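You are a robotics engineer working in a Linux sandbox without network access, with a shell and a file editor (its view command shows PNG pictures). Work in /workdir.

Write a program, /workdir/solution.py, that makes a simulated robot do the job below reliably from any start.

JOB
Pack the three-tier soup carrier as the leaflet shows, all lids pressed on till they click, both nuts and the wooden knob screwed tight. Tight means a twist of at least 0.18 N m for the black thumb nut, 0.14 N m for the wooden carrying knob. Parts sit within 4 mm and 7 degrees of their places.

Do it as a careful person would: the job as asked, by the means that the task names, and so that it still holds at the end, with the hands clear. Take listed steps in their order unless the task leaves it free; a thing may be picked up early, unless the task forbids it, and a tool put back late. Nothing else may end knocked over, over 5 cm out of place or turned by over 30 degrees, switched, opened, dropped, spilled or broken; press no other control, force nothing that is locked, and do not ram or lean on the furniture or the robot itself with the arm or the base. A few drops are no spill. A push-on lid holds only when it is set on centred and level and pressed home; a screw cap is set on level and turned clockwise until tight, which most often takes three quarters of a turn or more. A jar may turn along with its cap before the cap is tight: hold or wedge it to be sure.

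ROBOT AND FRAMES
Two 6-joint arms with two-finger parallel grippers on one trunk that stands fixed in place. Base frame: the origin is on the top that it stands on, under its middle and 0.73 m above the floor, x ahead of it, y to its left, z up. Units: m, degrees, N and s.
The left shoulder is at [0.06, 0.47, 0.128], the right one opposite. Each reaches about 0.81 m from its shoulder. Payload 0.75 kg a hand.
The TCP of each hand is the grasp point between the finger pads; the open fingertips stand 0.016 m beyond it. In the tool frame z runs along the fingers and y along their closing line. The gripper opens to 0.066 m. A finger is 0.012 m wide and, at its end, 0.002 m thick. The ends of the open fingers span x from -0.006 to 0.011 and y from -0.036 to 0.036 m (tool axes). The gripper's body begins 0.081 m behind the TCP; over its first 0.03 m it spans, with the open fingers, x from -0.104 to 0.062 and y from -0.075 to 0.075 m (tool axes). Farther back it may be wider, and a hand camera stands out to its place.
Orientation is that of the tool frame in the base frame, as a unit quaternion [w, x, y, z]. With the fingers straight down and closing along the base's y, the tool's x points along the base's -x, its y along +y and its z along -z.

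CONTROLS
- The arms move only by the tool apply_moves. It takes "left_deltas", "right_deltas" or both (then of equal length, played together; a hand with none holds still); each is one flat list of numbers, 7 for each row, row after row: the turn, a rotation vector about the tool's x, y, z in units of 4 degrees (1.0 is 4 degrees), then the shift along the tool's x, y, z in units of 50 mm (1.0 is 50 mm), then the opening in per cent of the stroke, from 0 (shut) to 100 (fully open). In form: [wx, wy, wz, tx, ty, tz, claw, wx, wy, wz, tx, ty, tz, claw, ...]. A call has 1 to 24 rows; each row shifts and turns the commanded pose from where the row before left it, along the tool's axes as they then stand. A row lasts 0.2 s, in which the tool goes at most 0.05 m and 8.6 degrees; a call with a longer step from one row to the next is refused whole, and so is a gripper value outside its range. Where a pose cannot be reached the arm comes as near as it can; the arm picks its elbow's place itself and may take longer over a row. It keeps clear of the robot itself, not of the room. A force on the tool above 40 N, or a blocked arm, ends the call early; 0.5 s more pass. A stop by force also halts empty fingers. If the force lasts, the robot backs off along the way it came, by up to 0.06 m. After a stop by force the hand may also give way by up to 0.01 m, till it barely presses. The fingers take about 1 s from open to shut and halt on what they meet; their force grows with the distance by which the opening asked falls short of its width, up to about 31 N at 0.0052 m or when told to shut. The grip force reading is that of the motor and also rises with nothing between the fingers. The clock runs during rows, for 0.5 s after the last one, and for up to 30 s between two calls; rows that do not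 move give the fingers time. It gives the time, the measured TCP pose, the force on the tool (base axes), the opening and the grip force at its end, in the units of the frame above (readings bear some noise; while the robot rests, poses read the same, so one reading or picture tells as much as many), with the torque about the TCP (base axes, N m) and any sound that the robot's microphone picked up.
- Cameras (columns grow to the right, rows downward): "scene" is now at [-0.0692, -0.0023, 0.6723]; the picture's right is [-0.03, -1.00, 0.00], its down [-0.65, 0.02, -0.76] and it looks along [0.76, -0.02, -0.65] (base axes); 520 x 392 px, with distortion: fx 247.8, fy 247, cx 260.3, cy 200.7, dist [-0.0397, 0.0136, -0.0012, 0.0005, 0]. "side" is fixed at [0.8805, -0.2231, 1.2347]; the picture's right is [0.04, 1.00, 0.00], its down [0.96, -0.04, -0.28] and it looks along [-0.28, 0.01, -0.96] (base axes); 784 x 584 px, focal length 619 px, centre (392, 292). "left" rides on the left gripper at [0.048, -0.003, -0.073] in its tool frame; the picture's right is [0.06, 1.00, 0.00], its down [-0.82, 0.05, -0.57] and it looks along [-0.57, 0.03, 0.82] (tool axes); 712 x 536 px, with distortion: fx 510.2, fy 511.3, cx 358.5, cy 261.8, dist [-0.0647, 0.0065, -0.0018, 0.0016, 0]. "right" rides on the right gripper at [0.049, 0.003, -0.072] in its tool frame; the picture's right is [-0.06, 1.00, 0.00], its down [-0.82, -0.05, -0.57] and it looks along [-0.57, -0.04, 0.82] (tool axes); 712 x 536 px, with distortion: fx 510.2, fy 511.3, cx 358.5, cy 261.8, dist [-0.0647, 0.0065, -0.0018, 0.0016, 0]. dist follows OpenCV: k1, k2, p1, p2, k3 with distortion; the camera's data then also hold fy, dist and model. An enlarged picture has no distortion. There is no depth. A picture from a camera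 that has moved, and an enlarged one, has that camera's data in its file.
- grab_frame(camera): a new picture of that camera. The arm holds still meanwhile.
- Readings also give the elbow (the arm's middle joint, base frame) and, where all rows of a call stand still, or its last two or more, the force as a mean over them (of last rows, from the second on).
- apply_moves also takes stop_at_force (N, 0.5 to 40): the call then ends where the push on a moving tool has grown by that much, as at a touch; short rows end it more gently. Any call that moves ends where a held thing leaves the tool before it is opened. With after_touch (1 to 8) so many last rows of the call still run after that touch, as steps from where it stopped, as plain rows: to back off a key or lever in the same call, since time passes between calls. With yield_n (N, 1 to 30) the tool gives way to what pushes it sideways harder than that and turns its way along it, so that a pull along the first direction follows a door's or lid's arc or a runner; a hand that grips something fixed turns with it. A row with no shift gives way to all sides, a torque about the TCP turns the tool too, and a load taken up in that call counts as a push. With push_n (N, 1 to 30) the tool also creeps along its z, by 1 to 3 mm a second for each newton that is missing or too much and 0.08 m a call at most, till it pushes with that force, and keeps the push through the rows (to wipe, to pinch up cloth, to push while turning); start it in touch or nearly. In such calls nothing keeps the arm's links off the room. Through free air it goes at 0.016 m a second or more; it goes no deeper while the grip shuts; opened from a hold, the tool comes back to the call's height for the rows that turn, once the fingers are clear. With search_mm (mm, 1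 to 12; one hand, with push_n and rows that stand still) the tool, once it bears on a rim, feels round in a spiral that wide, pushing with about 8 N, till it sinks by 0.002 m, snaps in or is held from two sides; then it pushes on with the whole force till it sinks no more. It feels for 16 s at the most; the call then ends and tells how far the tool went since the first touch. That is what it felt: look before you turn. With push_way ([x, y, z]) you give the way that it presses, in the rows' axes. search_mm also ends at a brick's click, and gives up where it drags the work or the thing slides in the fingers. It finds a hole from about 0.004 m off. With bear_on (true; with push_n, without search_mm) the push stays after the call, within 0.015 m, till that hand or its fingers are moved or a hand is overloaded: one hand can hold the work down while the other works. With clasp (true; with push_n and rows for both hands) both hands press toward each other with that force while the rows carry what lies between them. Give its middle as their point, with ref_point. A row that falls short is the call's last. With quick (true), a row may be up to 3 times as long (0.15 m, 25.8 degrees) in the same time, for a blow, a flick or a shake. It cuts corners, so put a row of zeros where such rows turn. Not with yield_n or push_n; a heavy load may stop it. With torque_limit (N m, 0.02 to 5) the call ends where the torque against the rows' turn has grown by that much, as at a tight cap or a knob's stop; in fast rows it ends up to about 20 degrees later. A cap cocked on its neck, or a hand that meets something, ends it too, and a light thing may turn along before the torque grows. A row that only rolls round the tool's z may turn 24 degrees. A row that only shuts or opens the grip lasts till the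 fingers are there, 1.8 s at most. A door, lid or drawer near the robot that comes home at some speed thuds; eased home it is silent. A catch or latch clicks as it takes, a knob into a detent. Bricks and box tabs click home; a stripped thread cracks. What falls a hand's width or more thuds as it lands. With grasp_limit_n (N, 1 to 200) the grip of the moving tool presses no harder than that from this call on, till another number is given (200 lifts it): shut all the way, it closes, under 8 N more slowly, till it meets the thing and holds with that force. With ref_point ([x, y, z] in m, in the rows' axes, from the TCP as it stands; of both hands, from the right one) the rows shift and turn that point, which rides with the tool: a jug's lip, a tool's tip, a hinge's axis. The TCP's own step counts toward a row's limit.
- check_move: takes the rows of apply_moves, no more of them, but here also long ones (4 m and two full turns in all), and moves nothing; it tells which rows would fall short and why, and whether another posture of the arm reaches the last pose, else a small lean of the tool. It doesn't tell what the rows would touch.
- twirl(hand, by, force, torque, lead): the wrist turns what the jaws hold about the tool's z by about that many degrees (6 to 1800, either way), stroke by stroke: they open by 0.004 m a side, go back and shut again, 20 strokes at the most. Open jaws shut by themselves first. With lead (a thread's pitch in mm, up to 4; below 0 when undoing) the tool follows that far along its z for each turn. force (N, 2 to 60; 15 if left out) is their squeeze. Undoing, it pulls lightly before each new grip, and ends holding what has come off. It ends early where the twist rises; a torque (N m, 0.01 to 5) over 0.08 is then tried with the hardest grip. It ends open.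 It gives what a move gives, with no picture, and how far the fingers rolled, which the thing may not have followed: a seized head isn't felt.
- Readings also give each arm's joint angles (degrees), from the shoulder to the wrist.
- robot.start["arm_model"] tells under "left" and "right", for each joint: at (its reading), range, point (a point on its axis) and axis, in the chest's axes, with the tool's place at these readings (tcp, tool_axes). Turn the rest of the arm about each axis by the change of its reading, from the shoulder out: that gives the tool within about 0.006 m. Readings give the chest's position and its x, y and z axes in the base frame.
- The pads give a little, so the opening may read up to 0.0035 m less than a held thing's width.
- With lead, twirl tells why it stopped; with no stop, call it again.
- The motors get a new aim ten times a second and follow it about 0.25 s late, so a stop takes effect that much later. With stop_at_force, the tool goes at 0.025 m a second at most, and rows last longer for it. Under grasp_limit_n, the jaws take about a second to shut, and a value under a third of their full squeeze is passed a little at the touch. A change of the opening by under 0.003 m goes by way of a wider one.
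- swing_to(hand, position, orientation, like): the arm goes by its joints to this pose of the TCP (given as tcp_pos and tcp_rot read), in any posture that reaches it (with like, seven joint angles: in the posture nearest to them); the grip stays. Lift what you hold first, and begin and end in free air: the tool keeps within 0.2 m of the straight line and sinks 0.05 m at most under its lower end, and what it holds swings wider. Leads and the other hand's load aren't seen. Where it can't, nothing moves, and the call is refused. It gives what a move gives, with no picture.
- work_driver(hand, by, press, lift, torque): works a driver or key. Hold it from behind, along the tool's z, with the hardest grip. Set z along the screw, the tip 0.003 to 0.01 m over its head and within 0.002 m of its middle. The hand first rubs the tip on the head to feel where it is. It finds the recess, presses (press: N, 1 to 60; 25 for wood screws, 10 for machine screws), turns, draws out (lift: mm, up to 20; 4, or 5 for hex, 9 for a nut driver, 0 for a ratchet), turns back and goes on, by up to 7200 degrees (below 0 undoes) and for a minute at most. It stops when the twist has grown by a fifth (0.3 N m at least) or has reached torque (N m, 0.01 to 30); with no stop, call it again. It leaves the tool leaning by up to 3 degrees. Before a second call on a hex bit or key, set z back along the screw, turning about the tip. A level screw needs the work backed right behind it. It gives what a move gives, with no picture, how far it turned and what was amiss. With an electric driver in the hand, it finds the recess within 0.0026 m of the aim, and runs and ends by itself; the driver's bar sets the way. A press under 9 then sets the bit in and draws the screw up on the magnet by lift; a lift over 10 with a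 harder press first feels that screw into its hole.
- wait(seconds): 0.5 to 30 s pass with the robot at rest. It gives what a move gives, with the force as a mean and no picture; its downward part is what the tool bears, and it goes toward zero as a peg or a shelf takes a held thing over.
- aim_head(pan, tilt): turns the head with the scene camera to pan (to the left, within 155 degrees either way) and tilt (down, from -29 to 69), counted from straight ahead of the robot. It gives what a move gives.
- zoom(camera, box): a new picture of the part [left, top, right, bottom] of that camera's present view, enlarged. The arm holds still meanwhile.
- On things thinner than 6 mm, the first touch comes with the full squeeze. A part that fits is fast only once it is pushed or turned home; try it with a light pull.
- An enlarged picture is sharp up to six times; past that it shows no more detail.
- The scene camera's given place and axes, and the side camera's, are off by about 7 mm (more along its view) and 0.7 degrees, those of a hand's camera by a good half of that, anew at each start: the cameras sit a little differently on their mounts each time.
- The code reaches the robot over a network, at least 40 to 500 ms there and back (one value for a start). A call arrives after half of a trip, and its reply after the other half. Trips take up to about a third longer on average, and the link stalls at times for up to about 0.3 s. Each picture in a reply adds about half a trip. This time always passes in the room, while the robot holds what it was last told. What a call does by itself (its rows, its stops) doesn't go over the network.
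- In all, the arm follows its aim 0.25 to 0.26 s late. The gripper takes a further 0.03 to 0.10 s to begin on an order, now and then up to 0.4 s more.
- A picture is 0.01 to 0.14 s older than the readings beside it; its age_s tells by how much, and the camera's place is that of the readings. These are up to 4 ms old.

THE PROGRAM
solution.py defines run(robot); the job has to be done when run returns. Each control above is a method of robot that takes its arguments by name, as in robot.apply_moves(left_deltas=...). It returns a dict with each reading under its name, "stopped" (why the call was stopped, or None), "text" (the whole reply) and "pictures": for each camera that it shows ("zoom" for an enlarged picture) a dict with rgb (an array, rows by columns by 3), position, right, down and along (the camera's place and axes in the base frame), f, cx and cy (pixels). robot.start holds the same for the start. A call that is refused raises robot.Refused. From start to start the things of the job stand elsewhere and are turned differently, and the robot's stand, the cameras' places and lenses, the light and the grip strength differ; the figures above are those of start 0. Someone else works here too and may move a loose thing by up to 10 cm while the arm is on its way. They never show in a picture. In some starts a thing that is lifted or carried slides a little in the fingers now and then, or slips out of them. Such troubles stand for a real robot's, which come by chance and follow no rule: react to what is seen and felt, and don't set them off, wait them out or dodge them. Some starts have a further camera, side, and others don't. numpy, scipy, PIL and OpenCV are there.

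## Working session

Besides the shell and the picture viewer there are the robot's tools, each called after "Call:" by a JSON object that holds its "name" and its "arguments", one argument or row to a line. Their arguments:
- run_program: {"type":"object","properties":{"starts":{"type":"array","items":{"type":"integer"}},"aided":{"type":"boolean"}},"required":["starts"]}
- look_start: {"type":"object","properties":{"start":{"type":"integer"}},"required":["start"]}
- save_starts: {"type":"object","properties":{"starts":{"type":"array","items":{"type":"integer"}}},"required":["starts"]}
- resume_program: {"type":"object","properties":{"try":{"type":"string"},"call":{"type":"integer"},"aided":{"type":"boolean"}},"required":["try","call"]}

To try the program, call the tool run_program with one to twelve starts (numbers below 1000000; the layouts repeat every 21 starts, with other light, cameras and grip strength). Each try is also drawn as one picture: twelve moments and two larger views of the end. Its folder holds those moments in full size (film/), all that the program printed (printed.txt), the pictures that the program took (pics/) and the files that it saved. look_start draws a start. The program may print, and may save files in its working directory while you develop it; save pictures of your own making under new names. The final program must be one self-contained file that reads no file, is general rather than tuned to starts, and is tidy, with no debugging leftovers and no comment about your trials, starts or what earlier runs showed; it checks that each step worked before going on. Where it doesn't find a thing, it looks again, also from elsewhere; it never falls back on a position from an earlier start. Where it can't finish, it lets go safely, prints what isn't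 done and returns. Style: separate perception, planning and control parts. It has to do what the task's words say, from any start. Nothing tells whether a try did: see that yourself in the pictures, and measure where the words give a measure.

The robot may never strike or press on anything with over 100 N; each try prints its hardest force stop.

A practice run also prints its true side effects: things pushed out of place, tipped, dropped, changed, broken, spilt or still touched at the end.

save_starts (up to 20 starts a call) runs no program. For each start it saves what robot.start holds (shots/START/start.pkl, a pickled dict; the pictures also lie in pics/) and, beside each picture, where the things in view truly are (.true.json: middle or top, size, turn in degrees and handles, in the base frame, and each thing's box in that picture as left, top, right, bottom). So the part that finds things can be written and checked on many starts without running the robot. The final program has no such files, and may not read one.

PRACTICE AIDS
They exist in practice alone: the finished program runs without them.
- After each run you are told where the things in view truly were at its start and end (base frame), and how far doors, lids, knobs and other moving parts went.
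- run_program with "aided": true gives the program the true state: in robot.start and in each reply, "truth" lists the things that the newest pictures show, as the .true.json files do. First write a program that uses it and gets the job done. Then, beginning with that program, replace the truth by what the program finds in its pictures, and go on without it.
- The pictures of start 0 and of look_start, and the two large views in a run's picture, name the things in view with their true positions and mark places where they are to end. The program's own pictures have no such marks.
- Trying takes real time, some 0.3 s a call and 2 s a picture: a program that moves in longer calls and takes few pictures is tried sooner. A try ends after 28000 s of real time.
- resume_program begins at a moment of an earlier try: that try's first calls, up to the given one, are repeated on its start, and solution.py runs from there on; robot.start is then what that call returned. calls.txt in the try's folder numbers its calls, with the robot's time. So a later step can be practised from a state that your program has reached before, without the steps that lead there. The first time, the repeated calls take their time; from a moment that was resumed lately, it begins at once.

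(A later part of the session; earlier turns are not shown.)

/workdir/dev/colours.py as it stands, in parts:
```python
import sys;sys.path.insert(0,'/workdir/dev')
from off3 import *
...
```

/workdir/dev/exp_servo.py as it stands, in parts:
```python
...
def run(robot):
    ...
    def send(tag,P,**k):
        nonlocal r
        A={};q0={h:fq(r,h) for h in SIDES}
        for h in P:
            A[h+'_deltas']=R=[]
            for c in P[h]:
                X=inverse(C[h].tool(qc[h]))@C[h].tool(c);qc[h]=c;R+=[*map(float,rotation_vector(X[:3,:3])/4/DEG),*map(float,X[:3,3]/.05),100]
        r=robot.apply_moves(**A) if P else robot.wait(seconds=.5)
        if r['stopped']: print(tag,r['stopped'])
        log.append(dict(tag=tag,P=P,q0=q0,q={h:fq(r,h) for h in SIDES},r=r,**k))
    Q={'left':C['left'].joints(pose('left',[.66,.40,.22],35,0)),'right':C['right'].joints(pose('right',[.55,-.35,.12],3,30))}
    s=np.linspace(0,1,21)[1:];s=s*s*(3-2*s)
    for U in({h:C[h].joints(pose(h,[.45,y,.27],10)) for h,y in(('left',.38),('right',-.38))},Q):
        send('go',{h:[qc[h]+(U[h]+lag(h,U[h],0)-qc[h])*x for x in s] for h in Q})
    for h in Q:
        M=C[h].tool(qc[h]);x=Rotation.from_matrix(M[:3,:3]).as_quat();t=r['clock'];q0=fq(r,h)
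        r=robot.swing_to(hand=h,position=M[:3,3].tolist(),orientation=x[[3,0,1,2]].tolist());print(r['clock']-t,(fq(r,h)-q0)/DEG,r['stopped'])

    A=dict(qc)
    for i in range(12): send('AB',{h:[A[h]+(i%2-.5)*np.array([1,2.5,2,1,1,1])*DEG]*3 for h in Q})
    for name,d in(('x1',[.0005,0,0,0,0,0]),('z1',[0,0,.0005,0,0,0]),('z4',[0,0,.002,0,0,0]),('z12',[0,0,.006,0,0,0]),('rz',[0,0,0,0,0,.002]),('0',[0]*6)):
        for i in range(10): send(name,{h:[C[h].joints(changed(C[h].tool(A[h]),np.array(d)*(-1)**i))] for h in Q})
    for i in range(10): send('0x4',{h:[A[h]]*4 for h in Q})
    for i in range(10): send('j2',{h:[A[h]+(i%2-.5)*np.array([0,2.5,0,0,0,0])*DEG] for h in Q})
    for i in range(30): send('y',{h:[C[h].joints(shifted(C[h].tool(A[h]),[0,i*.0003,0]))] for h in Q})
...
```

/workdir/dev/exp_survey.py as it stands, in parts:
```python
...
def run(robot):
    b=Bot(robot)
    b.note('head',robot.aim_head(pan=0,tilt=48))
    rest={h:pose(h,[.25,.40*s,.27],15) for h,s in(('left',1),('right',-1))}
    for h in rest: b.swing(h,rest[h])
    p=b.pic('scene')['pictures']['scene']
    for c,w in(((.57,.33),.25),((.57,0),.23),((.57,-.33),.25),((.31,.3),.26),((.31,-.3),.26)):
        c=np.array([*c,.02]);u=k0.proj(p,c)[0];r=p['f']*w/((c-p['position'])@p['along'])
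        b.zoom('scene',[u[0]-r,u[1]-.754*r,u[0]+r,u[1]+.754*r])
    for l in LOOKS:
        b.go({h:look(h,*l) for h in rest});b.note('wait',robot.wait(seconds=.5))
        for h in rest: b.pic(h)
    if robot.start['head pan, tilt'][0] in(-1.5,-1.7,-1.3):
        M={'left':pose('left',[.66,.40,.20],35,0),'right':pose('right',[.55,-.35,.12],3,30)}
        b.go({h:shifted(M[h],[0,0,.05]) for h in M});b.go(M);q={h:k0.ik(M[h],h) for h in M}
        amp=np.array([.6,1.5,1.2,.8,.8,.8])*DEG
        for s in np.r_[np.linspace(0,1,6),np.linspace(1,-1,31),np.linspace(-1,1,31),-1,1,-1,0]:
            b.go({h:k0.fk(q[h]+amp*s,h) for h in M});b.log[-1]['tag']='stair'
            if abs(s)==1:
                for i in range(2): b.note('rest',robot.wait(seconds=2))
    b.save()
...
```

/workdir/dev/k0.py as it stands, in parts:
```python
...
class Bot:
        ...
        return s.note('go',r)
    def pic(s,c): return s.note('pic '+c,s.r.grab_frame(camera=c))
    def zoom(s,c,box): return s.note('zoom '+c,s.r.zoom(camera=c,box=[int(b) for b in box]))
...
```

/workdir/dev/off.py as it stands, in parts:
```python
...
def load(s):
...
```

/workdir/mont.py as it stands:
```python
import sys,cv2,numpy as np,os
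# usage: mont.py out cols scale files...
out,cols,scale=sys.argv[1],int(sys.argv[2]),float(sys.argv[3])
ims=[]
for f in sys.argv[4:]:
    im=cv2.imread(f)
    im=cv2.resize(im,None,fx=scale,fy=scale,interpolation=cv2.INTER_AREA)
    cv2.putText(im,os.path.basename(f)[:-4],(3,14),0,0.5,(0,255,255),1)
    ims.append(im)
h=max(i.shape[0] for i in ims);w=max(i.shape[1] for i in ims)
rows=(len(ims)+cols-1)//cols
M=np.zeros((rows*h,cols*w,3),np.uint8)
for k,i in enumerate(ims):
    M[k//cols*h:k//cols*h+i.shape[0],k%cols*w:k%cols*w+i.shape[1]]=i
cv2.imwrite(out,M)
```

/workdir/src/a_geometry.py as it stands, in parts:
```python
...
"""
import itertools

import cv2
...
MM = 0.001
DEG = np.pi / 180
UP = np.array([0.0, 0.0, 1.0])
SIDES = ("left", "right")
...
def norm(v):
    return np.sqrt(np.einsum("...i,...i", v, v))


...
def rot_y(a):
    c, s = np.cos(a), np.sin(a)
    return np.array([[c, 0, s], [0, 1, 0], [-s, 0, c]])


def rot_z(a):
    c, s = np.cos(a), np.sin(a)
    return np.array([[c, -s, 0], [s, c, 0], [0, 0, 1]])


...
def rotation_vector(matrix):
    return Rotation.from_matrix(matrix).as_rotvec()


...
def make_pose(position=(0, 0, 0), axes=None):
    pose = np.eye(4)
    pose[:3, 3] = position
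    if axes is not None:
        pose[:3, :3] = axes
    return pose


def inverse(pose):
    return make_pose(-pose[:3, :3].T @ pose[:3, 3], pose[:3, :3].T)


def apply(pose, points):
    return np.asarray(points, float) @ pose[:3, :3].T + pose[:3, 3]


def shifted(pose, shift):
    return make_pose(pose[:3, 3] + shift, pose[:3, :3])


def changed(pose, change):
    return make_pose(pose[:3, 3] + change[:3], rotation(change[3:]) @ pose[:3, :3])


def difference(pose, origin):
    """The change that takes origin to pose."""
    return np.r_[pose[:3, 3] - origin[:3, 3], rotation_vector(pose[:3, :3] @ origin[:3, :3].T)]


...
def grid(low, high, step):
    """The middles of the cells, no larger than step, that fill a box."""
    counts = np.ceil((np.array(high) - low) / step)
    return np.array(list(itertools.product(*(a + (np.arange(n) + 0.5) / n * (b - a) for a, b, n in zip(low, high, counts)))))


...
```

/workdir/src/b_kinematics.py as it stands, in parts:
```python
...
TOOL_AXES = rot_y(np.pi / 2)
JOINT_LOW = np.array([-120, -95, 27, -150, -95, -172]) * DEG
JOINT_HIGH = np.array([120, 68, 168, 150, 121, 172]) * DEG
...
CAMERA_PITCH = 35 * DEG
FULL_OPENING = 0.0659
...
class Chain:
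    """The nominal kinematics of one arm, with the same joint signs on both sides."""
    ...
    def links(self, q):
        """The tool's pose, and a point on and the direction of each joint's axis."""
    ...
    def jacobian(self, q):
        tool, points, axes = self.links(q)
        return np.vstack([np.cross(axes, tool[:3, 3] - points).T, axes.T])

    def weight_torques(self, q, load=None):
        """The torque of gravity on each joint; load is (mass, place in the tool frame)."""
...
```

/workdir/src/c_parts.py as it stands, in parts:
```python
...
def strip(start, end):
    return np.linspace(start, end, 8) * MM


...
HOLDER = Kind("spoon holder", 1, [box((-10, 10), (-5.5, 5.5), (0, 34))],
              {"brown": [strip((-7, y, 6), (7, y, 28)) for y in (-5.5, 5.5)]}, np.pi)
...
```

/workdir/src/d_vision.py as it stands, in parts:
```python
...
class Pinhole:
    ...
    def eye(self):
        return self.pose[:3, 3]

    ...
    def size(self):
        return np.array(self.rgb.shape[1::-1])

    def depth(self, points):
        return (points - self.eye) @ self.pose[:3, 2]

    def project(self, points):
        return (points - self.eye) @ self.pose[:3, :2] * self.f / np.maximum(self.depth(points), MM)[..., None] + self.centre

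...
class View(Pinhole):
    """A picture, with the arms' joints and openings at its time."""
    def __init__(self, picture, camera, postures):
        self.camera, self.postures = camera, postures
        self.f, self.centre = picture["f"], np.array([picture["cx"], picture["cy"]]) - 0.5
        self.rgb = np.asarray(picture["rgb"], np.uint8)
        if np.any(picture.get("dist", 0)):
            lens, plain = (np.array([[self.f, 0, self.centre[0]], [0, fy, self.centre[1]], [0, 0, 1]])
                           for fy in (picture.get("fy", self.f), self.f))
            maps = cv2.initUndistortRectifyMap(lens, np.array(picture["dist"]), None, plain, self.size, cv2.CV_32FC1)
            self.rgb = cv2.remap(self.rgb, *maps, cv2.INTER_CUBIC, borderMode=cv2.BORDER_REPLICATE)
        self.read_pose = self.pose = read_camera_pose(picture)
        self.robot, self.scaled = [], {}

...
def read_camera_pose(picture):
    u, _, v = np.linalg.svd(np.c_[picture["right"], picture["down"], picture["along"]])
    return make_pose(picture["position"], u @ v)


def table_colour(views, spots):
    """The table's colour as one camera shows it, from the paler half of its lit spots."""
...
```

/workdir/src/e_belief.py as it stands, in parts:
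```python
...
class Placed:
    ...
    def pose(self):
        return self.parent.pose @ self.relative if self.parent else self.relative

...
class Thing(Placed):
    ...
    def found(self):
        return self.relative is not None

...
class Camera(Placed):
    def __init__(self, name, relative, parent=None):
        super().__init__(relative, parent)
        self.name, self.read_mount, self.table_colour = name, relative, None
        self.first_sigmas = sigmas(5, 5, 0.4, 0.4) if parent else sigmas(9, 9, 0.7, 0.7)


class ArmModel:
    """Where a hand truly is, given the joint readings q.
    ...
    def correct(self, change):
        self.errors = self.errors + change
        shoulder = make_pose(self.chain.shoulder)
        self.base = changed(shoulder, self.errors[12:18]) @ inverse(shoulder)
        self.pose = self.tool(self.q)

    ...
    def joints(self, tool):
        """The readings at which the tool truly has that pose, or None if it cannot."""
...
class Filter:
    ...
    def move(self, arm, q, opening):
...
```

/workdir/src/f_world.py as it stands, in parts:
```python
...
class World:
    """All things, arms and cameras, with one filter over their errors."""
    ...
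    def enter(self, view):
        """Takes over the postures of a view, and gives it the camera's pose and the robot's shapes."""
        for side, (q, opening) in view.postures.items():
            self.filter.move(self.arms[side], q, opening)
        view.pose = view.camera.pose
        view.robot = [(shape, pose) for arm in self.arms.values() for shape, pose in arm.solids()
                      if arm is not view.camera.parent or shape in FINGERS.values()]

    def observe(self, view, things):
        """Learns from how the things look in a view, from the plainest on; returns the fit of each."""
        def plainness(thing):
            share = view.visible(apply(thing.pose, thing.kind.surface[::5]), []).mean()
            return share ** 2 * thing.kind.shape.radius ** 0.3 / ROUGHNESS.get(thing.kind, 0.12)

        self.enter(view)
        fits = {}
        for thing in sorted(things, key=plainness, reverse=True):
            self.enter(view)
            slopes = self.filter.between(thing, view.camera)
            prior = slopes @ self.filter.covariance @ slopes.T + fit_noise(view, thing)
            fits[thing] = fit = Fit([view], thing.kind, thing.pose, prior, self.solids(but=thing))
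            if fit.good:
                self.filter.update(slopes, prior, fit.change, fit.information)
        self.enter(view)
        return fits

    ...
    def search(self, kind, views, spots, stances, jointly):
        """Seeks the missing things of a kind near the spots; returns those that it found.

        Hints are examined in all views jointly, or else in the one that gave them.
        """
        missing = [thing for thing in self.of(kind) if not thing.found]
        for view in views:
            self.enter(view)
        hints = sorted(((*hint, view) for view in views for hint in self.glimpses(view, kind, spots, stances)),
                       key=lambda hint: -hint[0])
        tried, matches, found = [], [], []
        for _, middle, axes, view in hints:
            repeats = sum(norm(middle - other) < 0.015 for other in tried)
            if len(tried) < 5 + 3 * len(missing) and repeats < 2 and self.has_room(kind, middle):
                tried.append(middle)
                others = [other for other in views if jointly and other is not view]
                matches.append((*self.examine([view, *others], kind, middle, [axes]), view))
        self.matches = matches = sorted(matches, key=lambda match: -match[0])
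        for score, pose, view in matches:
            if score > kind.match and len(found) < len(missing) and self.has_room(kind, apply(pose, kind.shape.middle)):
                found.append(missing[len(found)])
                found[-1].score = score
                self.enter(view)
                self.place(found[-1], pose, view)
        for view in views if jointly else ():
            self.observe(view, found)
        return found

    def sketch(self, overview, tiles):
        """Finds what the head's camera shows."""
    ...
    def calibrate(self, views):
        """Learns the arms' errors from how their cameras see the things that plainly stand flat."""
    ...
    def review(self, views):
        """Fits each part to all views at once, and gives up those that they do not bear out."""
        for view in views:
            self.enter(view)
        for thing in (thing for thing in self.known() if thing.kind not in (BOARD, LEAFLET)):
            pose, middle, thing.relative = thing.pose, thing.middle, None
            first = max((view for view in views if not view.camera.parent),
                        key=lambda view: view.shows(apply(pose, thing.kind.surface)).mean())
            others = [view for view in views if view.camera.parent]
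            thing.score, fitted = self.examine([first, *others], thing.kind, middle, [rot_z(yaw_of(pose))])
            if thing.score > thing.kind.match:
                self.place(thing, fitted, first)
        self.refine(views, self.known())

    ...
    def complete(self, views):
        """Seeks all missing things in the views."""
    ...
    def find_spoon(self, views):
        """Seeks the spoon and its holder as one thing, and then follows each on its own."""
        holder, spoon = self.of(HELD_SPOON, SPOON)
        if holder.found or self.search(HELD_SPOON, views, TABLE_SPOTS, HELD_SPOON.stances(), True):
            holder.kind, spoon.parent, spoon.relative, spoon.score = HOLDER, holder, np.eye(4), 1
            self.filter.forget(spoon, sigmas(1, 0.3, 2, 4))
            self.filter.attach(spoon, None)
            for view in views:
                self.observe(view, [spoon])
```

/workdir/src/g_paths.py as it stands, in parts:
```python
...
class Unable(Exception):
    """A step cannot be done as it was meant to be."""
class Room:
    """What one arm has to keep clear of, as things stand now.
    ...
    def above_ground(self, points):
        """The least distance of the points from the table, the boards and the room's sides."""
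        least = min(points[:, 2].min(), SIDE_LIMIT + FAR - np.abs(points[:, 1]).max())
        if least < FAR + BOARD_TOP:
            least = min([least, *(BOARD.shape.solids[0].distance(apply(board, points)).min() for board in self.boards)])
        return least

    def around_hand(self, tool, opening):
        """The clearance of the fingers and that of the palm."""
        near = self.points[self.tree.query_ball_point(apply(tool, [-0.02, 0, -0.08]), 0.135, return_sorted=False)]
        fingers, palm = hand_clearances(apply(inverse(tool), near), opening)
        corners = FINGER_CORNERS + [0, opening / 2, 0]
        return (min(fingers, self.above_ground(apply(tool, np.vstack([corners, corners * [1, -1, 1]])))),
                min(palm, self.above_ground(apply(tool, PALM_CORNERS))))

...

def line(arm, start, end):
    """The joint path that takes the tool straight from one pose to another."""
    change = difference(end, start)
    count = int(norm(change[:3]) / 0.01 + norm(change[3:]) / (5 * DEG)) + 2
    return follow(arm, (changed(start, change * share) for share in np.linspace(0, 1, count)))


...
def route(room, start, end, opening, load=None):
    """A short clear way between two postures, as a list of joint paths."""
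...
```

View /workdir/start0/pics/000_scene.png

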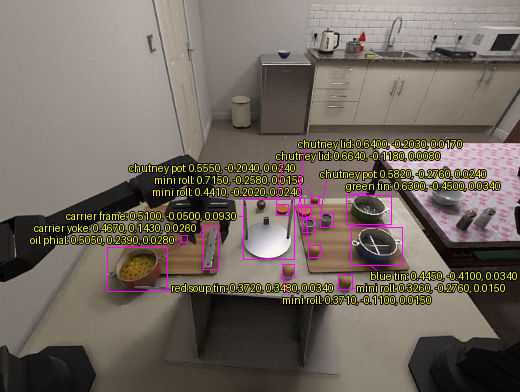

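View /workdir/start0/pics/000_side.png

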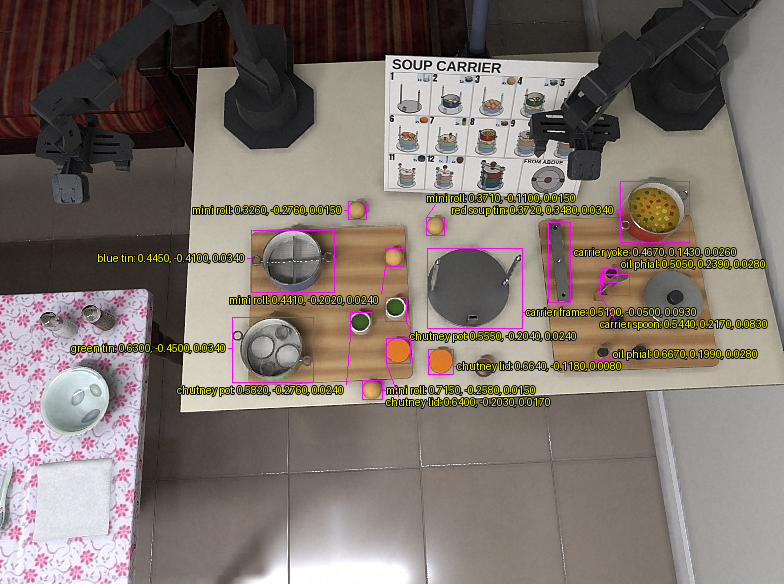

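```bash
cd /workdir && python dev/exp_survey.py; python - <<'E'
import pickle,numpy as np
for s in range(21):
    st=pickle.load(open(f'/workdir/shots/{s}/start.pkl','rb'))
    print(s,st['left_tcp_pos'],st['right_tcp_pos'],st['chest position'],st['head pan, tilt'])
print({k:v for k,v in st['pictures']['left'].items() if k!='rgb'})
print(st.keys());print(st['arm_model']['left'])
st,log=pickle.load(open('/workdir/runs/009_start0/log.pkl','rb'))
print([ (k,v) for k,v in list(log[4]['r']['pictures'].values())[0].items() if k!='rgb'], list(log[4]['r']['pictures'].values())[0]['rgb'].shape)
print(log[9]['r']['text'])
E
```

```text
[ 0.205 -0.345  0.265] [ 41. -22. 106.   0. 111.   0.]
[ 0.308 -0.423  0.246] [  7. -14. 102.   4. 101.  26.]
[ 0.445 -0.436  0.246] [ 5.  5. 80. -0. 95.  0.]
[ 0.448 -0.191  0.253] [ 38.  29.  43.  -5. 110. 112.]
[ 0.428 -0.279  0.253] [27.  8. 76. -0. 92.  0.]
[ 0.32  -0.168  0.252] [52. -3. 91. -6. 77. 22.]
[ 0.309 -0.214  0.263] [ 46.  -0.  83.   0.  97. -15.]
[ 0.5   -0.351  0.253] [ 13.  21.  56.   5. 104. -97.]
0 [0.3327, 0.1162, 0.2205] [0.3268, -0.7158, 0.2309] [-0.0, -0.0002, 0.1279] [-1.5, 40.5]
1 [0.3309, 0.1217, 0.2216] [0.3038, -0.1793, 0.242] [0.0001, -0.0001, 0.1278] [-1.7, 48.6]
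2 [0.3145, 0.159, 0.2223] [0.3216, -0.1446, 0.2223] [0.0001, -0.0001, 0.128] [-1.3, 45.5]
3 [0.2747, 0.0883, 0.2793] [0.3215, -0.1435, 0.2212] [0.0001, -0.0001, 0.1281] [-9.1, 54.2]
4 [0.3322, 0.1178, 0.2694] [0.3017, -0.1829, 0.2669] [0.0, -0.0001, 0.128] [-3.2, 46.0]
5 [0.322, 0.1438, 0.2211] [0.3333, -0.1159, 0.2425] [-0.0001, -0.0001, 0.1279] [1.5, 55.5]
6 [0.3158, 0.1574, 0.2674] [0.3575, -0.6788, 0.2375] [0.0, -0.0001, 0.1279] [1.0, 48.0]
7 [0.3318, 0.1187, 0.2642] [0.3084, -0.1716, 0.2731] [-0.0, -0.0, 0.128] [-1.0, 46.9]
8 [0.3228, 0.1422, 0.2426] [0.2701, -0.1012, 0.2694] [-0.0001, -0.0001, 0.1282] [-5.4, 54.1]
9 [0.3326, 0.117, 0.2208] [0.3169, -0.1555, 0.2753] [-0.0, 0.0001, 0.128] [1.6, 41.4]
10 [0.3392, 0.0953, 0.2464] [0.3101, -0.1688, 0.291] [0.0001, 0.0, 0.128] [-7.6, 47.9]
11 [0.2958, 0.1931, 0.3087] [0.2844, -0.0483, 0.2565] [0.0001, 0.0001, 0.128] [7.2, 54.4]
12 [0.3309, 0.1208, 0.2212] [0.3295, -0.1257, 0.2213] [0.0, -0.0001, 0.128] [-2.2, 54.5]
13 [0.3235, 0.1403, 0.245] [0.3228, -0.1412, 0.2537] [0.0001, 0.0001, 0.1279] [-4.8, 47.4]
14 [0.327, 0.261, 0.261] [0.3471, -0.0605, 0.22] [0.0, -0.0001, 0.1281] [9.9, 58.3]
15 [0.3294, 0.125, 0.2208] [0.3176, -0.1529, 0.2213] [0.0001, -0.0001, 0.128] [-5.3, 45.0]
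16 [0.3002, 0.1868, 0.291] [0.3337, -0.1139, 0.2208] [0.0002, -0.0004, 0.128] [-2.3, 52.3]
17 [0.2892, 0.2028, 0.3048] [0.3504, -0.0431, 0.2197] [-0.0, -0.0001, 0.128] [6.3, 47.0]
18 [0.3693, 0.1944, 0.2212] [0.3188, -0.1512, 0.2215] [0.0, 0.0001, 0.128] [4.3, 55.1]
19 [0.3135, 0.1628, 0.2869] [0.3206, -0.1457, 0.221] [0.0001, -0.0, 0.128] [-0.8, 48.9]
20 [0.3699, 0.1932, 0.2224] [0.3142, -0.1615, 0.2229] [0.0002, 0.0, 0.128] [1.3, 45.1]
{'position': array([0.322 , 0.1891, 0.2958]), 'right': array([-0.0577,  0.9982,  0.0104]), 'down': array([0.8236, 0.0418, 0.5656]), 'along': array([ 0.5641,  0.0412, -0.8246]), 'f': 510.2, 'cx': 358.5, 'cy': 261.8, 'fy': 511.3, 'dist': array([-0.0647,  0.0065, -0.0018,  0.0016,  0.    ]), 'model': 'radial', 'age_s': 0.05}
dict_keys(['stopped', 'text', 'clock', 'left_tcp_pos', 'left_tcp_rot', 'left_ft_force', 'left_ft_torque', 'left_opening', 'left_gripper_force', 'left_joint angles', 'left_elbow', 'right_tcp_pos', 'right_tcp_rot', 'right_ft_force', 'right_ft_torque', 'right_opening', 'right_gripper_force', 'right_joint angles', 'right_elbow', 'chest position', 'chest axes', 'head pan, tilt', 'pictures', 'arm_model'])
{'at': [41.8, 11.66, 0.0, 75.98, 0.0, 93.25, 41.57], 'range': [[-175.0, 175.0], [-104.0, 70.0], [0.0, 0.0], [2.0, 178.0], [-175.0, 175.0], [-105.0, 126.0], [-175.0, 175.0]], 'point': [[0.06, 0.47, -0.048], [0.06, 0.47, 0.0], [0.06, 0.47, 0.0], [0.1487, 0.3907, 0.2818], [0.2977, 0.2575, 0.29], [0.3721, 0.1909, 0.2942], [0.3709, 0.192, 0.1894]], 'axis': [[0.0, 0.0, -1.0], [0.6665, 0.7455, 0.0], [0.0, 0.0, 0.0], [0.6665, 0.7455, 0.0], [-0.7449, 0.666, -0.0412], [0.6665, 0.7455, 0.0], [0.0115, -0.0104, 0.9999]], 'slides': [False, False, False, False, False, False, False], 'tcp': [0.3699, 0.193, 0.0944], 'tool_axes': [[-0.9999, 0.0032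, 0.0108], [0.0033, 0.9999, 0.0103], [-0.0107, 0.0104, -0.9999]]}
[('position', array([-0.0757, -0.    ,  0.6609])), ('right', array([-4.e-04, -1.e+00,  0.e+00])), ('down', array([-7.419e-01,  3.000e-04, -6.706e-01])), ('along', array([ 6.706e-01, -3.000e-04, -7.419e-01])), ('f', 923.8), ('cx', 601.6), ('cy', 249.3), ('age_s', 0.036)] (392, 520, 3)
clock: 10.2
left_tcp_pos: [0.217, 0.3334, 0.2668]
left_tcp_rot: [-0.135, 0.335, 0.932, 0.043]
left_ft_force: [-4.2, 2.9, -5.6]
left_ft_torque: [-0.05, -0.22, 0.01]
left_opening: 0.0659
left_gripper_force: 0.0
left_joint angles: [40.3, -17.7, 0.0, 102.6, 0.9, 111.4, 0.9]
left_elbow: [0.0339, 0.4921, 0.4321]
right_tcp_pos: [0.2047, -0.3467, 0.2603]
right_tcp_rot: [-0.126, -0.344, 0.929, -0.046]
right_ft_force: [-3.0, -2.4, -4.0]
right_ft_torque: [0.18, -0.2, -0.01]
right_opening: 0.0659
right_gripper_force: 0.1
right_joint angles: [40.4, -21.8, 0.0, 107.1, 0.0, 110.0, -0.4]
right_elbow: [0.017, -0.5059, 0.4289]
left joints allow a turn about the tool's z of: [170.0, -170.0]
right joints allow a turn about the tool's z of: [170.0, -170.0]
the left upper arm leant on something, up to 13 N
chest position: [-0.0, -0.0002, 0.1279]
chest axes: [[1.0, 0.0, 0.0], [0.0, 1.0, 0.0], [0.0, 0.0, 1.0]]
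head pan, tilt: [0.0, 47.9]
stops so far: 1
```

```bash
cd /workdir && python - <<'E'
import pickle,numpy as np,glob,re
for f in sorted(glob.glob('runs/*/log.pkl')):
    d=pickle.load(open(f,'rb'));log=d[1] if isinstance(d,tuple) else d
    for i,l in enumerate(log):
        ex=[x for x in l['r']['text'].split('\n') if not re.match(r'(clock|left_|right_|chest|head pan|left joints allow|right joints allow|stops so far)',x)]
        if 'clock' in l['r'] and ex and not all('mean' in x for x in ex): print(f[5:16],i,l['tag'],ex,[l['r'][h+'_joint angles'] for h in('left','right') if h in ' '.join(ex)])
E
```

```text
009_start0/ 1 swing left ['the left upper arm leant on something, up to 13 N', 'stopped (left hand): the arm was blocked; the commanded pose is now the measured one'] [[21.8, -35.0, 0.0, 114.0, 0.0, 87.9, 2.4]]
009_start0/ 9 go ['the left upper arm leant on something, up to 13 N'] [[40.3, -17.7, 0.0, 102.6, 0.9, 111.4, 0.9]]
009_start1/ 1 swing left ['the left upper arm leant on something, up to 21 N', 'stopped (left hand): the arm was blocked; the commanded pose is now the measured one'] [[22.4, -33.9, 0.0, 113.0, -0.3, 88.0, 4.2]]
009_start1/ 2 swing right ['the left upper arm leant on something, up to 5 N'] [[22.6, -33.6, 0.0, 112.6, -0.1, 88.0, 4.3]]
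009_start10 1 swing left ['the left upper arm leant on something, up to 13 N', 'stopped (left hand): the arm was blocked; the commanded pose is now the measured one'] [[21.6, -35.4, 0.0, 113.8, -0.2, 88.4, 2.4]]
009_start13 9 go ['the left upper arm leant on something, up to 10 N'] [[40.2, -21.7, 0.0, 106.9, 0.0, 110.2, -0.3]]
009_start3/ 2 swing right ['the left upper arm leant on something, up to 6 N'] [[20.4, -38.4, 0.0, 116.7, 0.0, 87.5, 0.5]]
009_start3/ 9 go ['the left upper arm leant on something, up to 20 N', 'stopped in row 4 (left hand): the arm was blocked; the commanded pose is now the measured one'] [[25.1, -33.2, 0.0, 113.7, -0.2, 94.6, 0.0]]
009_start3/ 17 go ['stopped in row 4 (left hand): the force on the tool passed its limit at 40 N (the readings are from after the stop); the commanded pose is now the measured one'] [[-15.2, -10.0, 0.0, 93.9, 15.6, 85.6, 5.4]]
009_start8/ 9 go ['the left upper arm leant on something, up to 21 N', 'stopped in row 3 (left hand): the arm was blocked; the commanded pose is now the measured one'] [[22.7, -35.2, 0.0, 115.0, 0.0, 92.3, -0.2]]
009_start8/ 17 go ['stopped in row 3 (left hand): the force on the tool passed its limit at 40 N (the readings are from after the stop); the commanded pose is now the measured one'] [[-19.0, -21.4, 0.0, 107.4, 19.0, 86.2, 9.4]]
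```

```bash
cd /workdir && ls runs/009_start3 runs/009_start3/film | head -40; ls shots/8/pics shots/3/pics shots/1/pics shots/13/pics| grep side
```

```text
runs/009_start3:
calls.txt
film
film.png
log.pkl
pics
printed.txt
solution.py

runs/009_start3/film:
00_0s.png
01_5s.png
02_5s.png
03_11s.png
04_11s.png
05_18s.png
06_18s.png
07_23s.png
08_23s.png
09_29s.png
10_29s.png
11_33s.png
000_side.json
000_side.png
000_side.true.json
000_side.json
000_side.png
000_side.true.json
000_side.json
000_side.png
000_side.true.json
000_side.json
000_side.png
000_side.true.json
```

```bash
cd /workdir && python mont.py v/a.png 2 0.75 runs/009_start3/film/03_11s.png runs/009_start8/film/03*.png shots/3/pics/000_side.png shots/8/pics/000_side.png && echo ok
```

```text
ok
```

View /workdir/v/a.png

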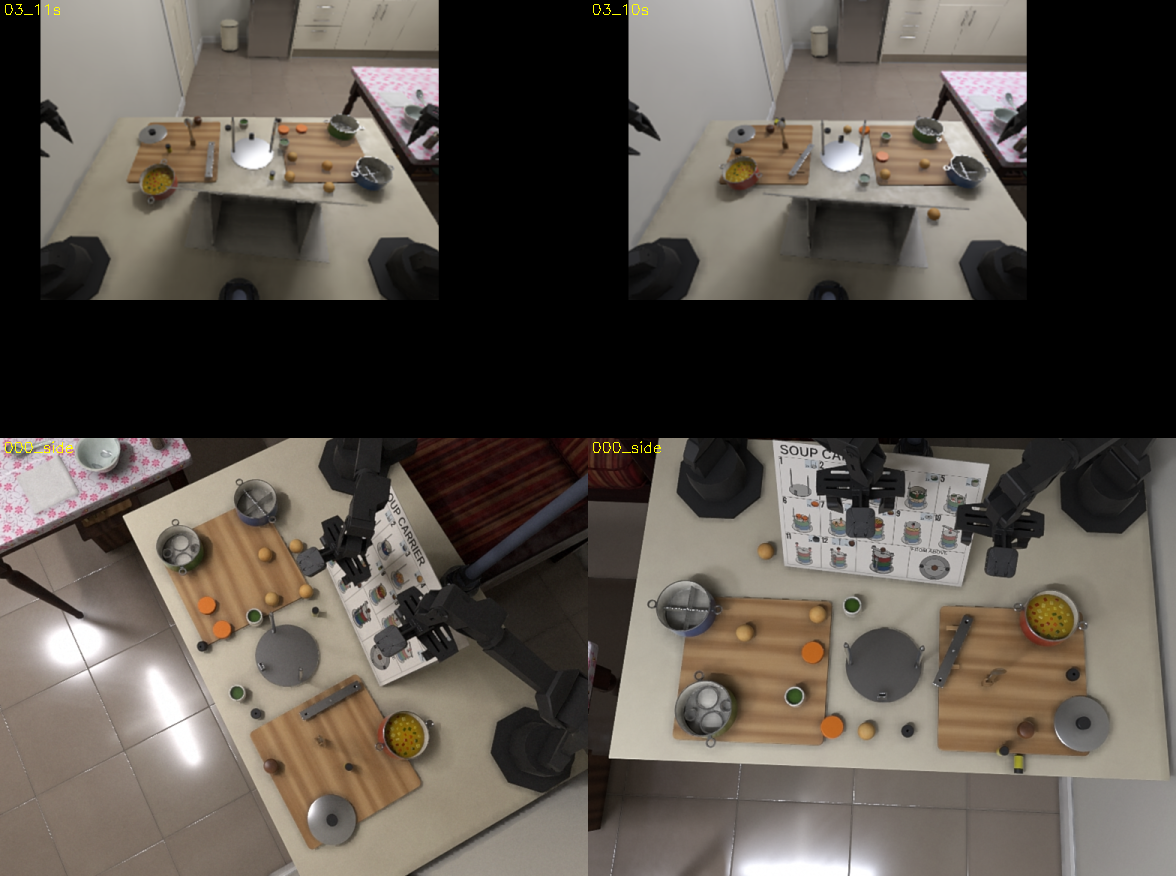

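```bash
cd /workdir
python - <<'E'
import re
def sub(f,a,b,n=1):
    s=open(f).read();assert s.count(a)>=1,(f,a);open(f,'w').write(s.replace(a,b))
sub('src/b_kinematics.py','[-120, -95, 27, -150, -95, -172]','[-120, -18, 27, -150, 8, -172]')
sub('src/f_world.py','self.matches = matches = sorted(matches, key=lambda match: -match[0])\n        for score, pose, view in matches:','for score, pose, view in sorted(matches, key=lambda match: -match[0]):')
sub('src/f_world.py','                found[-1].score = score\n','')
sub('src/f_world.py','thing.score, fitted =','score, fitted =');sub('src/f_world.py','if thing.score >','if score >')
sub('src/f_world.py','holder.kind, spoon.parent, spoon.relative, spoon.score = HOLDER, holder, np.eye(4), 1','holder.kind, spoon.parent, spoon.relative = HOLDER, holder, np.eye(4)')
sub('src/e_belief.py','self.name, self.read_mount, self.table_colour = name, relative, None','self.name, self.table_colour = name, None')
sub('src/d_vision.py','self.read_pose = self.pose =','self.pose =')
sub('src/g_paths.py','''"""The clearance of the fingers and that of the palm."""''','''"""The clearances of the fingers from things, of the fingers from the ground, and of the palm."""''')
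sub('src/g_paths.py','''        return (min(fingers, self.above_ground(apply(tool, np.vstack([corners, corners * [1, -1, 1]])))),''','''        return (fingers, self.above_ground(apply(tool, np.vstack([corners, corners * [1, -1, 1]]))),''')
E
cat > dev/ed.py <<'E'
def sub(f,a,b):
    import glob
    f=glob.glob(f'/workdir/src/{f}*.py')[0] if len(f)==1 else f
    s=open(f).read();assert s.count(a)==1,(f,s.count(a),a);open(f,'w').write(s.replace(a,b))
def redef(f,name,new):
    """replace a def/class (name or Class.method) by new text"""
    import glob,ast
    f=glob.glob(f'/workdir/src/{f}*.py')[0];s=open(f).read();n=ast.parse(s)
    for part in name.split('.'): n=[x for x in n.body if getattr(x,'name',0)==part][0]
    L=s.split('\n');a=min([n.lineno]+[d.lineno for d in n.decorator_list])-1
    L[a:n.end_lineno+(0 if new else 1)]=new.strip('\n').split('\n') if new else [];open(f,'w').write('\n'.join(L))
E
cat > src/h_grips.py <<'E'
from g_paths import *
E
cat > src/i_control.py <<'E'
from h_grips import *

# =============================================================================
# Control: the calls to the robot, and the soft joints
# =============================================================================

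JOINT_SIGNS = {"left": np.array([-1, 1, 1, -1, 1, -1]), "right": np.ones(6)}
GIVE = np.array([0.2, 0.125, 0.12, 0.7, 0.9, 1.5]) * DEG
FRICTION = np.array([0.12, 0.15, 0.1, 0.22, 0.2, 0.2]) * DEG
LOADED_FRICTION = np.array([0, 0.085, 0.085, 0, 0, 0]) * DEG
JOINT_LEVERS = np.array([0.55, 0.55, 0.35, 0.2, 0.2, 0.08])
ROW_SHIFT, ROW_TURN, MOST_ROWS = 0.033, 6 * DEG, 24


def read_joints(reading, side, chain):
    """The joint angles that best agree with the rounded readings of joints, tool and elbow."""
    q = np.delete(reading[f"{side}_joint angles"], 2) * DEG * JOINT_SIGNS[side]
    read = make_pose(reading[f"{side}_tcp_pos"], Rotation.from_quat(np.roll(reading[f"{side}_tcp_rot"], -1)).as_matrix())
    tool, points, axes = chain.links(q)
    elbow = np.c_[np.cross(axes[:2], points[2] - points[0]).T, np.zeros((3, 4))]
    weights = np.repeat([10, 0.7, 10], 3)
    slopes = np.vstack([chain.jacobian(q), elbow]) * weights[:, None]
    misses = np.r_[difference(read, tool), reading[f"{side}_elbow"] - points[2]] * weights
    return q + np.linalg.solve(slopes.T @ slopes + np.eye(6), slopes.T @ misses)


class Hand:
    """One arm with its gripper: what it was last told, and what it holds."""

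    def __init__(self, side, arm):
        self.side, self.arm, self.held = side, arm, None
        self.aim, self.aim_known, self.opening = arm.q, False, FULL_OPENING

    @property
    def load(self):
        return self.held and (self.held.kind, self.held.relative)

    def lead(self, q, ways=0, push=(0, 0, 0)):
        """The aim that brings the joints, moving these ways, to q, with the tool pushing with that force."""
        torques = self.arm.chain.weight_torques(q, self.arm.load) - push @ self.arm.chain.jacobian(q)[:3]
        return q + ways * (FRICTION + LOADED_FRICTION * np.abs(torques)) - GIVE * torques

    def leads(self, postures):
        """The aims that take the joints through the postures and leave them at ease in the last."""
        steps = np.diff([self.arm.q, *postures], axis=0)
        ways = np.sign(steps) * (np.abs(steps) * JOINT_LEVERS > 0.03 * np.max(np.abs(steps) * JOINT_LEVERS, 1)[:, None])
        aims = [self.lead(q, way) for q, way in zip(postures, ways)]
        return [*aims, aims[-1], self.lead(postures[-1])]

    def rows(self, aims):
        numbers = []
        for aim in aims:
            step = inverse(self.arm.chain.tool(self.aim)) @ self.arm.chain.tool(aim)
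            numbers += [*rotation_vector(step[:3, :3]) / (4 * DEG), *step[:3, 3] / 0.05, 100 * self.opening / FULL_OPENING]
            self.aim = aim
        return np.round(numbers, 7).tolist()

    def efforts(self, path):
        """How many rows each step of a joint path takes at full speed."""
        tools = [self.arm.chain.tool(q) for q in path]
        changes = np.array([difference(*pair) for pair in zip(tools[1:], tools)])
        turns = np.maximum(norm(changes[:, 3:]), np.abs(np.diff(path, axis=0)).max(1) / 1.5)
        return np.maximum(norm(changes[:, :3]) / ROW_SHIFT, turns / ROW_TURN) + 1e-6


def paced(paths, speed):
    """Yields pieces of the hands' joint paths, row by row, that each start and end gently and fit in one call."""
    marks = np.r_[0, np.cumsum(np.max([hand.efforts(path) for hand, path in paths.items()], 0))] / speed
    pieces = int(np.ceil(marks[-1] / 18))
    for count in itertools.count(2):
        steps = np.minimum(np.minimum(np.arange(count), np.arange(count)[::-1]) * 0.28 + 0.16, 1)
        if steps.sum() >= marks[-1] / pieces:
            break
    for piece in range(pieces):
        at = (piece + np.cumsum(steps) / steps.sum()) * marks[-1] / pieces
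        yield {hand: list(np.transpose([np.interp(at, marks, joint) for joint in path.T])) for hand, path in paths.items()}


class Driver:
    """Makes the calls to the robot, and keeps the world's arms up to date with its readings."""

    def __init__(self, robot):
        self.robot, self.reading = robot, robot.start
        arms, cameras = {}, {"scene": Camera("scene", None)}
        for side in SIDES:
            chain = Chain(np.add(self.reading["chest position"], self.reading["arm_model"][side]["point"][1]))
            arms[side] = ArmModel(chain, read_joints(self.reading, side, chain))
            mount = inverse(arms[side].pose) @ read_camera_pose(robot.grab_frame(camera=side)["pictures"][side])
            cameras[side] = Camera(side, mount, arms[side])
        self.world = World(arms, cameras)
        self.hands = {arm: Hand(side, arm) for side, arm in arms.items()}

    def call(self, name, **arguments):
        try:
            reply = getattr(self.robot, name)(**arguments)
        except self.robot.Refused as refusal:
            raise Unable(f"the robot refused: {refusal}") from None
        if "clock" in reply:
            self.reading = reply
            for side, arm in self.world.arms.items():
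                self.world.filter.move(arm, read_joints(reply, side, arm.chain), reply[f"{side}_opening"])
        return reply

    def play(self, aims, **options):
        """Sends each hand's aims as rows; returns why the call was stopped, or None."""
        known = {hand: hand.aim_known for hand in self.hands.values()}
        for hand in known:
            hand.aim_known = False
        try:
            stopped = self.call("apply_moves", **{f"{hand.side}_deltas": hand.rows(aims[hand]) for hand in aims}, **options)["stopped"]
        except Unable as refusal:
            stopped = str(refusal)
        for hand in known:
            if stopped:
                hand.aim = hand.arm.q if hand in aims else hand.aim
            else:
                hand.aim_known = known[hand]
        return stopped

    def play_through(self, aims, **options):
        if stopped := self.play(aims, **options):
            raise Unable(stopped)

    def fix_aim(self, hand):
        """Tells the arm to stay where it is, which makes its commanded pose known."""
        aim = hand.lead(hand.arm.q)
        tool = hand.arm.chain.tool(aim)
        reply = self.call("swing_to", hand=hand.side, position=tool[:3, 3].tolist(),
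                          orientation=np.roll(Rotation.from_matrix(tool[:3, :3]).as_quat(), 1).tolist(),
                          like=list(self.reading[f"{hand.side}_joint angles"]))
        hand.aim, hand.aim_known = (hand.arm.q, False) if reply["stopped"] else (aim, True)

    def follow(self, legs, speed=1.0):
        """Moves through legs, each of which holds a joint path for the same hands."""
        batches = []
        for piece in (piece for paths in legs for piece in paced(paths, speed)):
            if batches and all(len(batches[-1][hand]) + len(piece[hand]) + 2 <= MOST_ROWS for hand in piece):
                batches[-1] = {hand: batches[-1][hand] + piece[hand] for hand in piece}
            else:
                batches.append(piece)
        for batch in batches:
            self.play_through({hand: hand.leads(postures) for hand, postures in batch.items()})

    def slide(self, hand, tool, speed=0.5):
        """Takes the tool straight to a pose."""
        path = line(hand.arm, hand.arm.pose, tool)
        if path is None:
            raise Unable("the way is out of reach")
        self.follow([{hand: path}], speed)

    def travel(self, hand, tool):
        """Takes the tool to a pose, clear of everything."""
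        if not hand.aim_known:
            self.fix_aim(hand)
        q = hand.arm.joints(tool)
        if q is None:
            raise Unable("the place is out of reach")
        paths = route(Room(self.world, hand.arm), hand.arm.q, q, max(hand.opening, hand.arm.opening), hand.load)
        self.follow([{hand: path} for path in paths], 0.6 if hand.held and hand.held.kind.mass > 0.1 else 1.0)
E
cat > src/j_looking.py <<'E'
from i_control import *

# =============================================================================
# Control: looking
# =============================================================================

HEAD_TILT = 48
# The middles and half widths of the parts of the table of which the head takes enlarged pictures.
TILES = (((0.57, 0.33), 0.25), ((0.57, 0), 0.23), ((0.57, -0.33), 0.25), ((0.31, 0.3), 0.26), ((0.31, -0.3), 0.26))
# Where the right hand goes for the survey and where it looks from there; the left one mirrors it.
LOOKOUTS = (((0.32, -0.42), (0.43, -0.46)), ((0.445, -0.436), (0.62, -0.42)), ((0.5, -0.35), (0.42, -0.15)),
            ((0.43, -0.28), (0.62, -0.18)), ((0.45, -0.2), (0.5, -0.4)), ((0.33, -0.17), (0.6, 0.0)),
            ((0.32, -0.21), (0.4, -0.05)), ((0.29, -0.34), (0.33, -0.28)))
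LOOKOUT_HEIGHT = 0.26


def lookout(hand, place, target):
    """The tool pose over a place from which the hand's camera looks at a spot of the table."""
    mirror = [1, -np.sign(hand.arm.chain.shoulder[1])]
    way = np.subtract(target, place) * mirror
    pitch = np.arctan2(norm(way) + 0.048, LOOKOUT_HEIGHT + 0.073) - CAMERA_PITCH
    return make_pose([*np.multiply(place, mirror), LOOKOUT_HEIGHT], rot_z(np.arctan2(way[1], way[0])) @ rot_y(np.pi - pitch))


class Looker:
    """Takes pictures, from wherever they are needed, and hands them to the world."""

    def __init__(self, driver):
        self.driver, self.world = driver, driver.world
        driver.call("aim_head", pan=0, tilt=HEAD_TILT)
        self.frames = {camera: self.picture(camera) for camera in self.world.cameras.values()}
        self.head = self.world.cameras["scene"]
        self.head.relative = self.frames[self.head].pose

    def picture(self, camera, box=None):
        reply = self.driver.call("zoom", camera=camera.name, box=box) if box else self.driver.call("grab_frame", camera=camera.name)
        postures = {side: (arm.q, arm.opening) for side, arm in self.world.arms.items()}
        return View(reply["pictures"]["zoom" if box else camera.name], camera, postures)

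    def preview(self, camera):
        """An old picture of the camera, set to where the camera is now."""
        view = self.frames[camera]
        view.postures = {}
        self.world.enter(view)
        return view

    def close_up(self, camera, middle, half_width):
        view = self.preview(camera)
        half = view.size / 2 * np.clip(half_width * view.f / view.depth(middle) / view.centre[0], 1 / 6, 1)
        centre = np.clip(view.project(middle), half, view.size - half)
        return self.picture(camera, np.r_[centre - half, centre + half].astype(int).tolist() if half[0] < 0.4 * view.size[0] else None)

    def park(self, hand):
        self.driver.travel(hand, lookout(hand, (0.33, -0.41), (0.43, -0.1)))

    def survey(self):
        """Looks over the whole table with all cameras, and finds the things on it."""
        hands = list(self.driver.hands.values())
        for hand in hands:
            self.driver.fix_aim(hand)
            self.driver.slide(hand, shifted(hand.arm.pose, UP * max(LOOKOUT_HEIGHT - hand.arm.pose[2, 3], 0.005)))
            self.park(hand)
        overview = self.picture(self.head)
        views = [self.close_up(self.head, np.array([*middle, 0.02]), half_width) for middle, half_width in TILES]
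        spots = grid([0.3, -0.5, -MM], [0.7, 0.5, MM], 0.01)
        self.head.table_colour = table_colour([overview, *views], spots)
        self.world.sketch(overview, views)
        for hand in hands:
            for place, target in LOOKOUTS:
                with contextlib.suppress(Unable):
                    self.driver.travel(hand, lookout(hand, place, target))
                    views.append(self.picture(self.world.cameras[hand.side]))
            self.park(hand)
            camera = self.world.cameras[hand.side]
            camera.table_colour = table_colour([view for view in views if view.camera is camera], spots)
        with self.world.looking_back():
            self.world.calibrate(views)
            self.world.review(views)
            self.world.complete(views)
        return views
E
python - <<'E'
import sys;sys.path.insert(0,'/workdir/dev')
from ed import *
sub('a','import itertools\n','import contextlib\nimport itertools\n')
sub('f','''    def observe(self, view, things):''','''    @contextlib.contextmanager
    def looking_back(self):
        """Puts the arms back to their present postures after work on earlier views."""
        present = [(arm, arm.q, arm.opening) for arm in self.arms.values()]
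        yield
        for posture in present:
            self.filter.move(*posture)

    def observe(self, view, things):''')
sub('g','''    return follow(arm, (changed(start, change * share) for share in np.linspace(0, 1, count)))''','''    path = follow(arm, (changed(arm.pose, change * share) for share in np.linspace(0, 1, count)[1:]))
    return None if path is None else np.vstack([arm.q, path])''')
sub('g','''def line(arm, start, end):
    """The joint path that takes the tool straight from one pose to another."""
    change = difference(end, start)''','''def line(arm, end):
    """The joint path that takes the tool straight to a pose, or None."""
    change = difference(end, arm.pose)''')
sub('i','line(hand.arm, hand.arm.pose, tool)','line(hand.arm, tool)')
E
cat > solution.py <<'E'
import os;os.environ['OMP_NUM_THREADS']=os.environ['OPENBLAS_NUM_THREADS']='1'
import sys,pickle,time,re;sys.path.insert(0,'/workdir/src')
from j_looking import *
cv2.setNumThreads(1)
oc=Driver.call
def call(s,name,**a):
    r=oc(s,name,**a)
    ex=[x for x in r['text'].split('\n') if not re.match(r'(clock|left_|right_|chest|head pan|left joints allow|right joints allow|stops so far)',x) and 'mean' not in x]
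    if 'clock' in r and ex: print(name,ex)
    if name=='grab_frame' and a['camera']!='scene' and not s.world.arms['left'].errors.any():
        D.append(norm(difference(read_camera_pose(r['pictures'][a['camera']]),s.world.cameras[a['camera']].pose)[:3])*1e3)
    return r
Driver.call=call;D=[]
def run(robot):
    d=Driver(robot);L=Looker(d);V=L.survey()
    print(len(V),'clock',d.reading['clock'],'cpu',round(time.process_time()),'missing',[t.name for t in d.world.things if not t.found],'creep',np.round(np.percentile(D,[50,100]),2))
    for v in V: v.scaled={};v.robot=[]
    class P(pickle.Pickler):
        def persistent_id(s,o): return next(k for k,v in globals().items() if v is o) if isinstance(o,Kind) else None
    P(open('world.pkl','wb')).dump(d.world);P(open('views.pkl','wb')).dump((d.world,V))
E
python -c "import solution" && df -h /workdir | tail -1
```

```text
/dev/vda        252G  2.4G   79G   3% /
```

Call:
{"name": "run_program", "arguments": {
  "starts": [0]
}}

```text
start 0: the program crashed; ended at 7 s after 8 calls; force stops 0; side effects: none; picture: runs/013_start0/film.png
truly, at the start (base frame, m): carrier frame middle [0.51, -0.05, 0.093], turned 90.0 degrees; blue tin middle [0.445, -0.41, 0.034], turned 90.0 degrees; green tin middle [0.63, -0.45, 0.034], turned -112.0 degrees; red soup tin middle [0.372, 0.348, 0.034], turned -65.0 degrees; mini roll middle [0.371, -0.11, 0.015], turned -133.0 degrees; mini roll middle [0.441, -0.202, 0.024], turned 17.0 degrees; mini roll middle [0.715, -0.258, 0.015], turned 21.0 degrees; mini roll middle [0.326, -0.276, 0.015], turned 127.0 degrees; chutney pot middle [0.582, -0.276, 0.024], turned -179.0 degrees; oil phial middle [0.667, 0.199, 0.028], turned 148.0 degrees; chutney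 pot middle [0.555, -0.204, 0.024], turned 90.0 degrees; oil phial middle [0.505, 0.239, 0.028], turned 171.0 degrees; carrier yoke middle [0.467, 0.143, 0.026], turned 180.0 degrees; carrier spoon middle [0.544, 0.217, 0.083], turned 90.0 degrees; chutney lid middle [0.664, -0.118, 0.008], turned 25.0 degrees; chutney lid middle [0.64, -0.203, 0.017], turned 90.0 degrees
truly, at the end (base frame, m): carrier frame middle [0.51, -0.05, 0.093], turned 90.0 degrees; blue tin middle [0.445, -0.41, 0.034], turned 90.0 degrees; green tin middle [0.63, -0.45, 0.034], turned -112.0 degrees; red soup tin middle [0.372, 0.348, 0.034], turned -65.0 degrees; mini roll middle [0.371, -0.11, 0.015], turned -133.0 degrees; mini roll middle [0.441, -0.202, 0.024], turned 17.0 degrees; mini roll middle [0.715, -0.258, 0.015], turned 21.0 degrees; mini roll middle [0.326, -0.276, 0.015], turned 127.0 degrees; chutney pot middle [0.582, -0.276, 0.024], turned -179.0 degrees; oil phial middle [0.667, 0.199, 0.028], turned 148.0 degrees; chutney pot middle [0.555, -0.204, 0.024], turned 90.0 degrees; oil phial middle [0.505, 0.239, 0.028], turned 171.0 degrees; carrier yoke middle [0.467, 0.143, 0.026], turned 180.0 degrees; carrier spoon middle [0.544, 0.217, 0.083], turned 90.0 degrees; chutney lid middle [0.664, -0.118, 0.008], turned 25.0 degrees; chutney lid middle [0.64, -0.203, 0.017], turned 90.0 degrees
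Traceback (most recent call last):
  File "solution.py", line 15, in run
    d=Driver(robot);L=Looker(d);V=L.survey()
                                  ~~~~~~~~^^
  File "/workdir/src/j_looking.py", line 62, in survey
    self.park(hand)
    ~~~~~~~~~^^^^^^
  File "/workdir/src/j_looking.py", line 54, in park
    self.driver.travel(hand, lookout(hand, (0.33, -0.41), (0.43, -0.1)))
    ~~~~~~~~~~~~~~~~~~^^^^^^^^^^^^^^^^^^^^^^^^^^^^^^^^^^^^^^^^^^^^^^^^^^
  File "/workdir/src/i_control.py", line 157, in travel
    raise Unable("the place is out of reach")
g_paths.Unable: the place is out of reach
```

```bash
cd /workdir && python - <<'E'
import sys;sys.path.insert(0,'/workdir/dev');sys.path.insert(0,'/workdir/src')
from ed import *
sub('b','-120, -18,','-120, -23,');sub('j','(0.33, -0.41), (0.43, -0.1)','(0.35, -0.41), (0.43, -0.1)')
from j_looking import *
a=ArmModel(Chain([.06,-.47,.128]),np.ones(6));h=Hand('right',a)
for p,t in (*LOOKOUTS,((.35,-.41),(.43,-.1))): print((a.chain.joints(lookout(h,p,t))/DEG).round())
E
```

```text
[  8. -13.  98.   4. 102.  28.]
[ 5.  6. 76. -0. 99. -0.]
[ 14.  22.  54.   3. 105. -97.]
[27.  9. 72.  0. 95. -1.]
[ 36.  28.  44.  -2. 109. 111.]
[50.  1. 84. -4. 83. 18.]
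[ 45.   2.  81.  -0.  97. -18.]
[ 34.  -9.  95.  -6. 108. -24.]
[  3. -15. 101.  12.  90. -72.]
```

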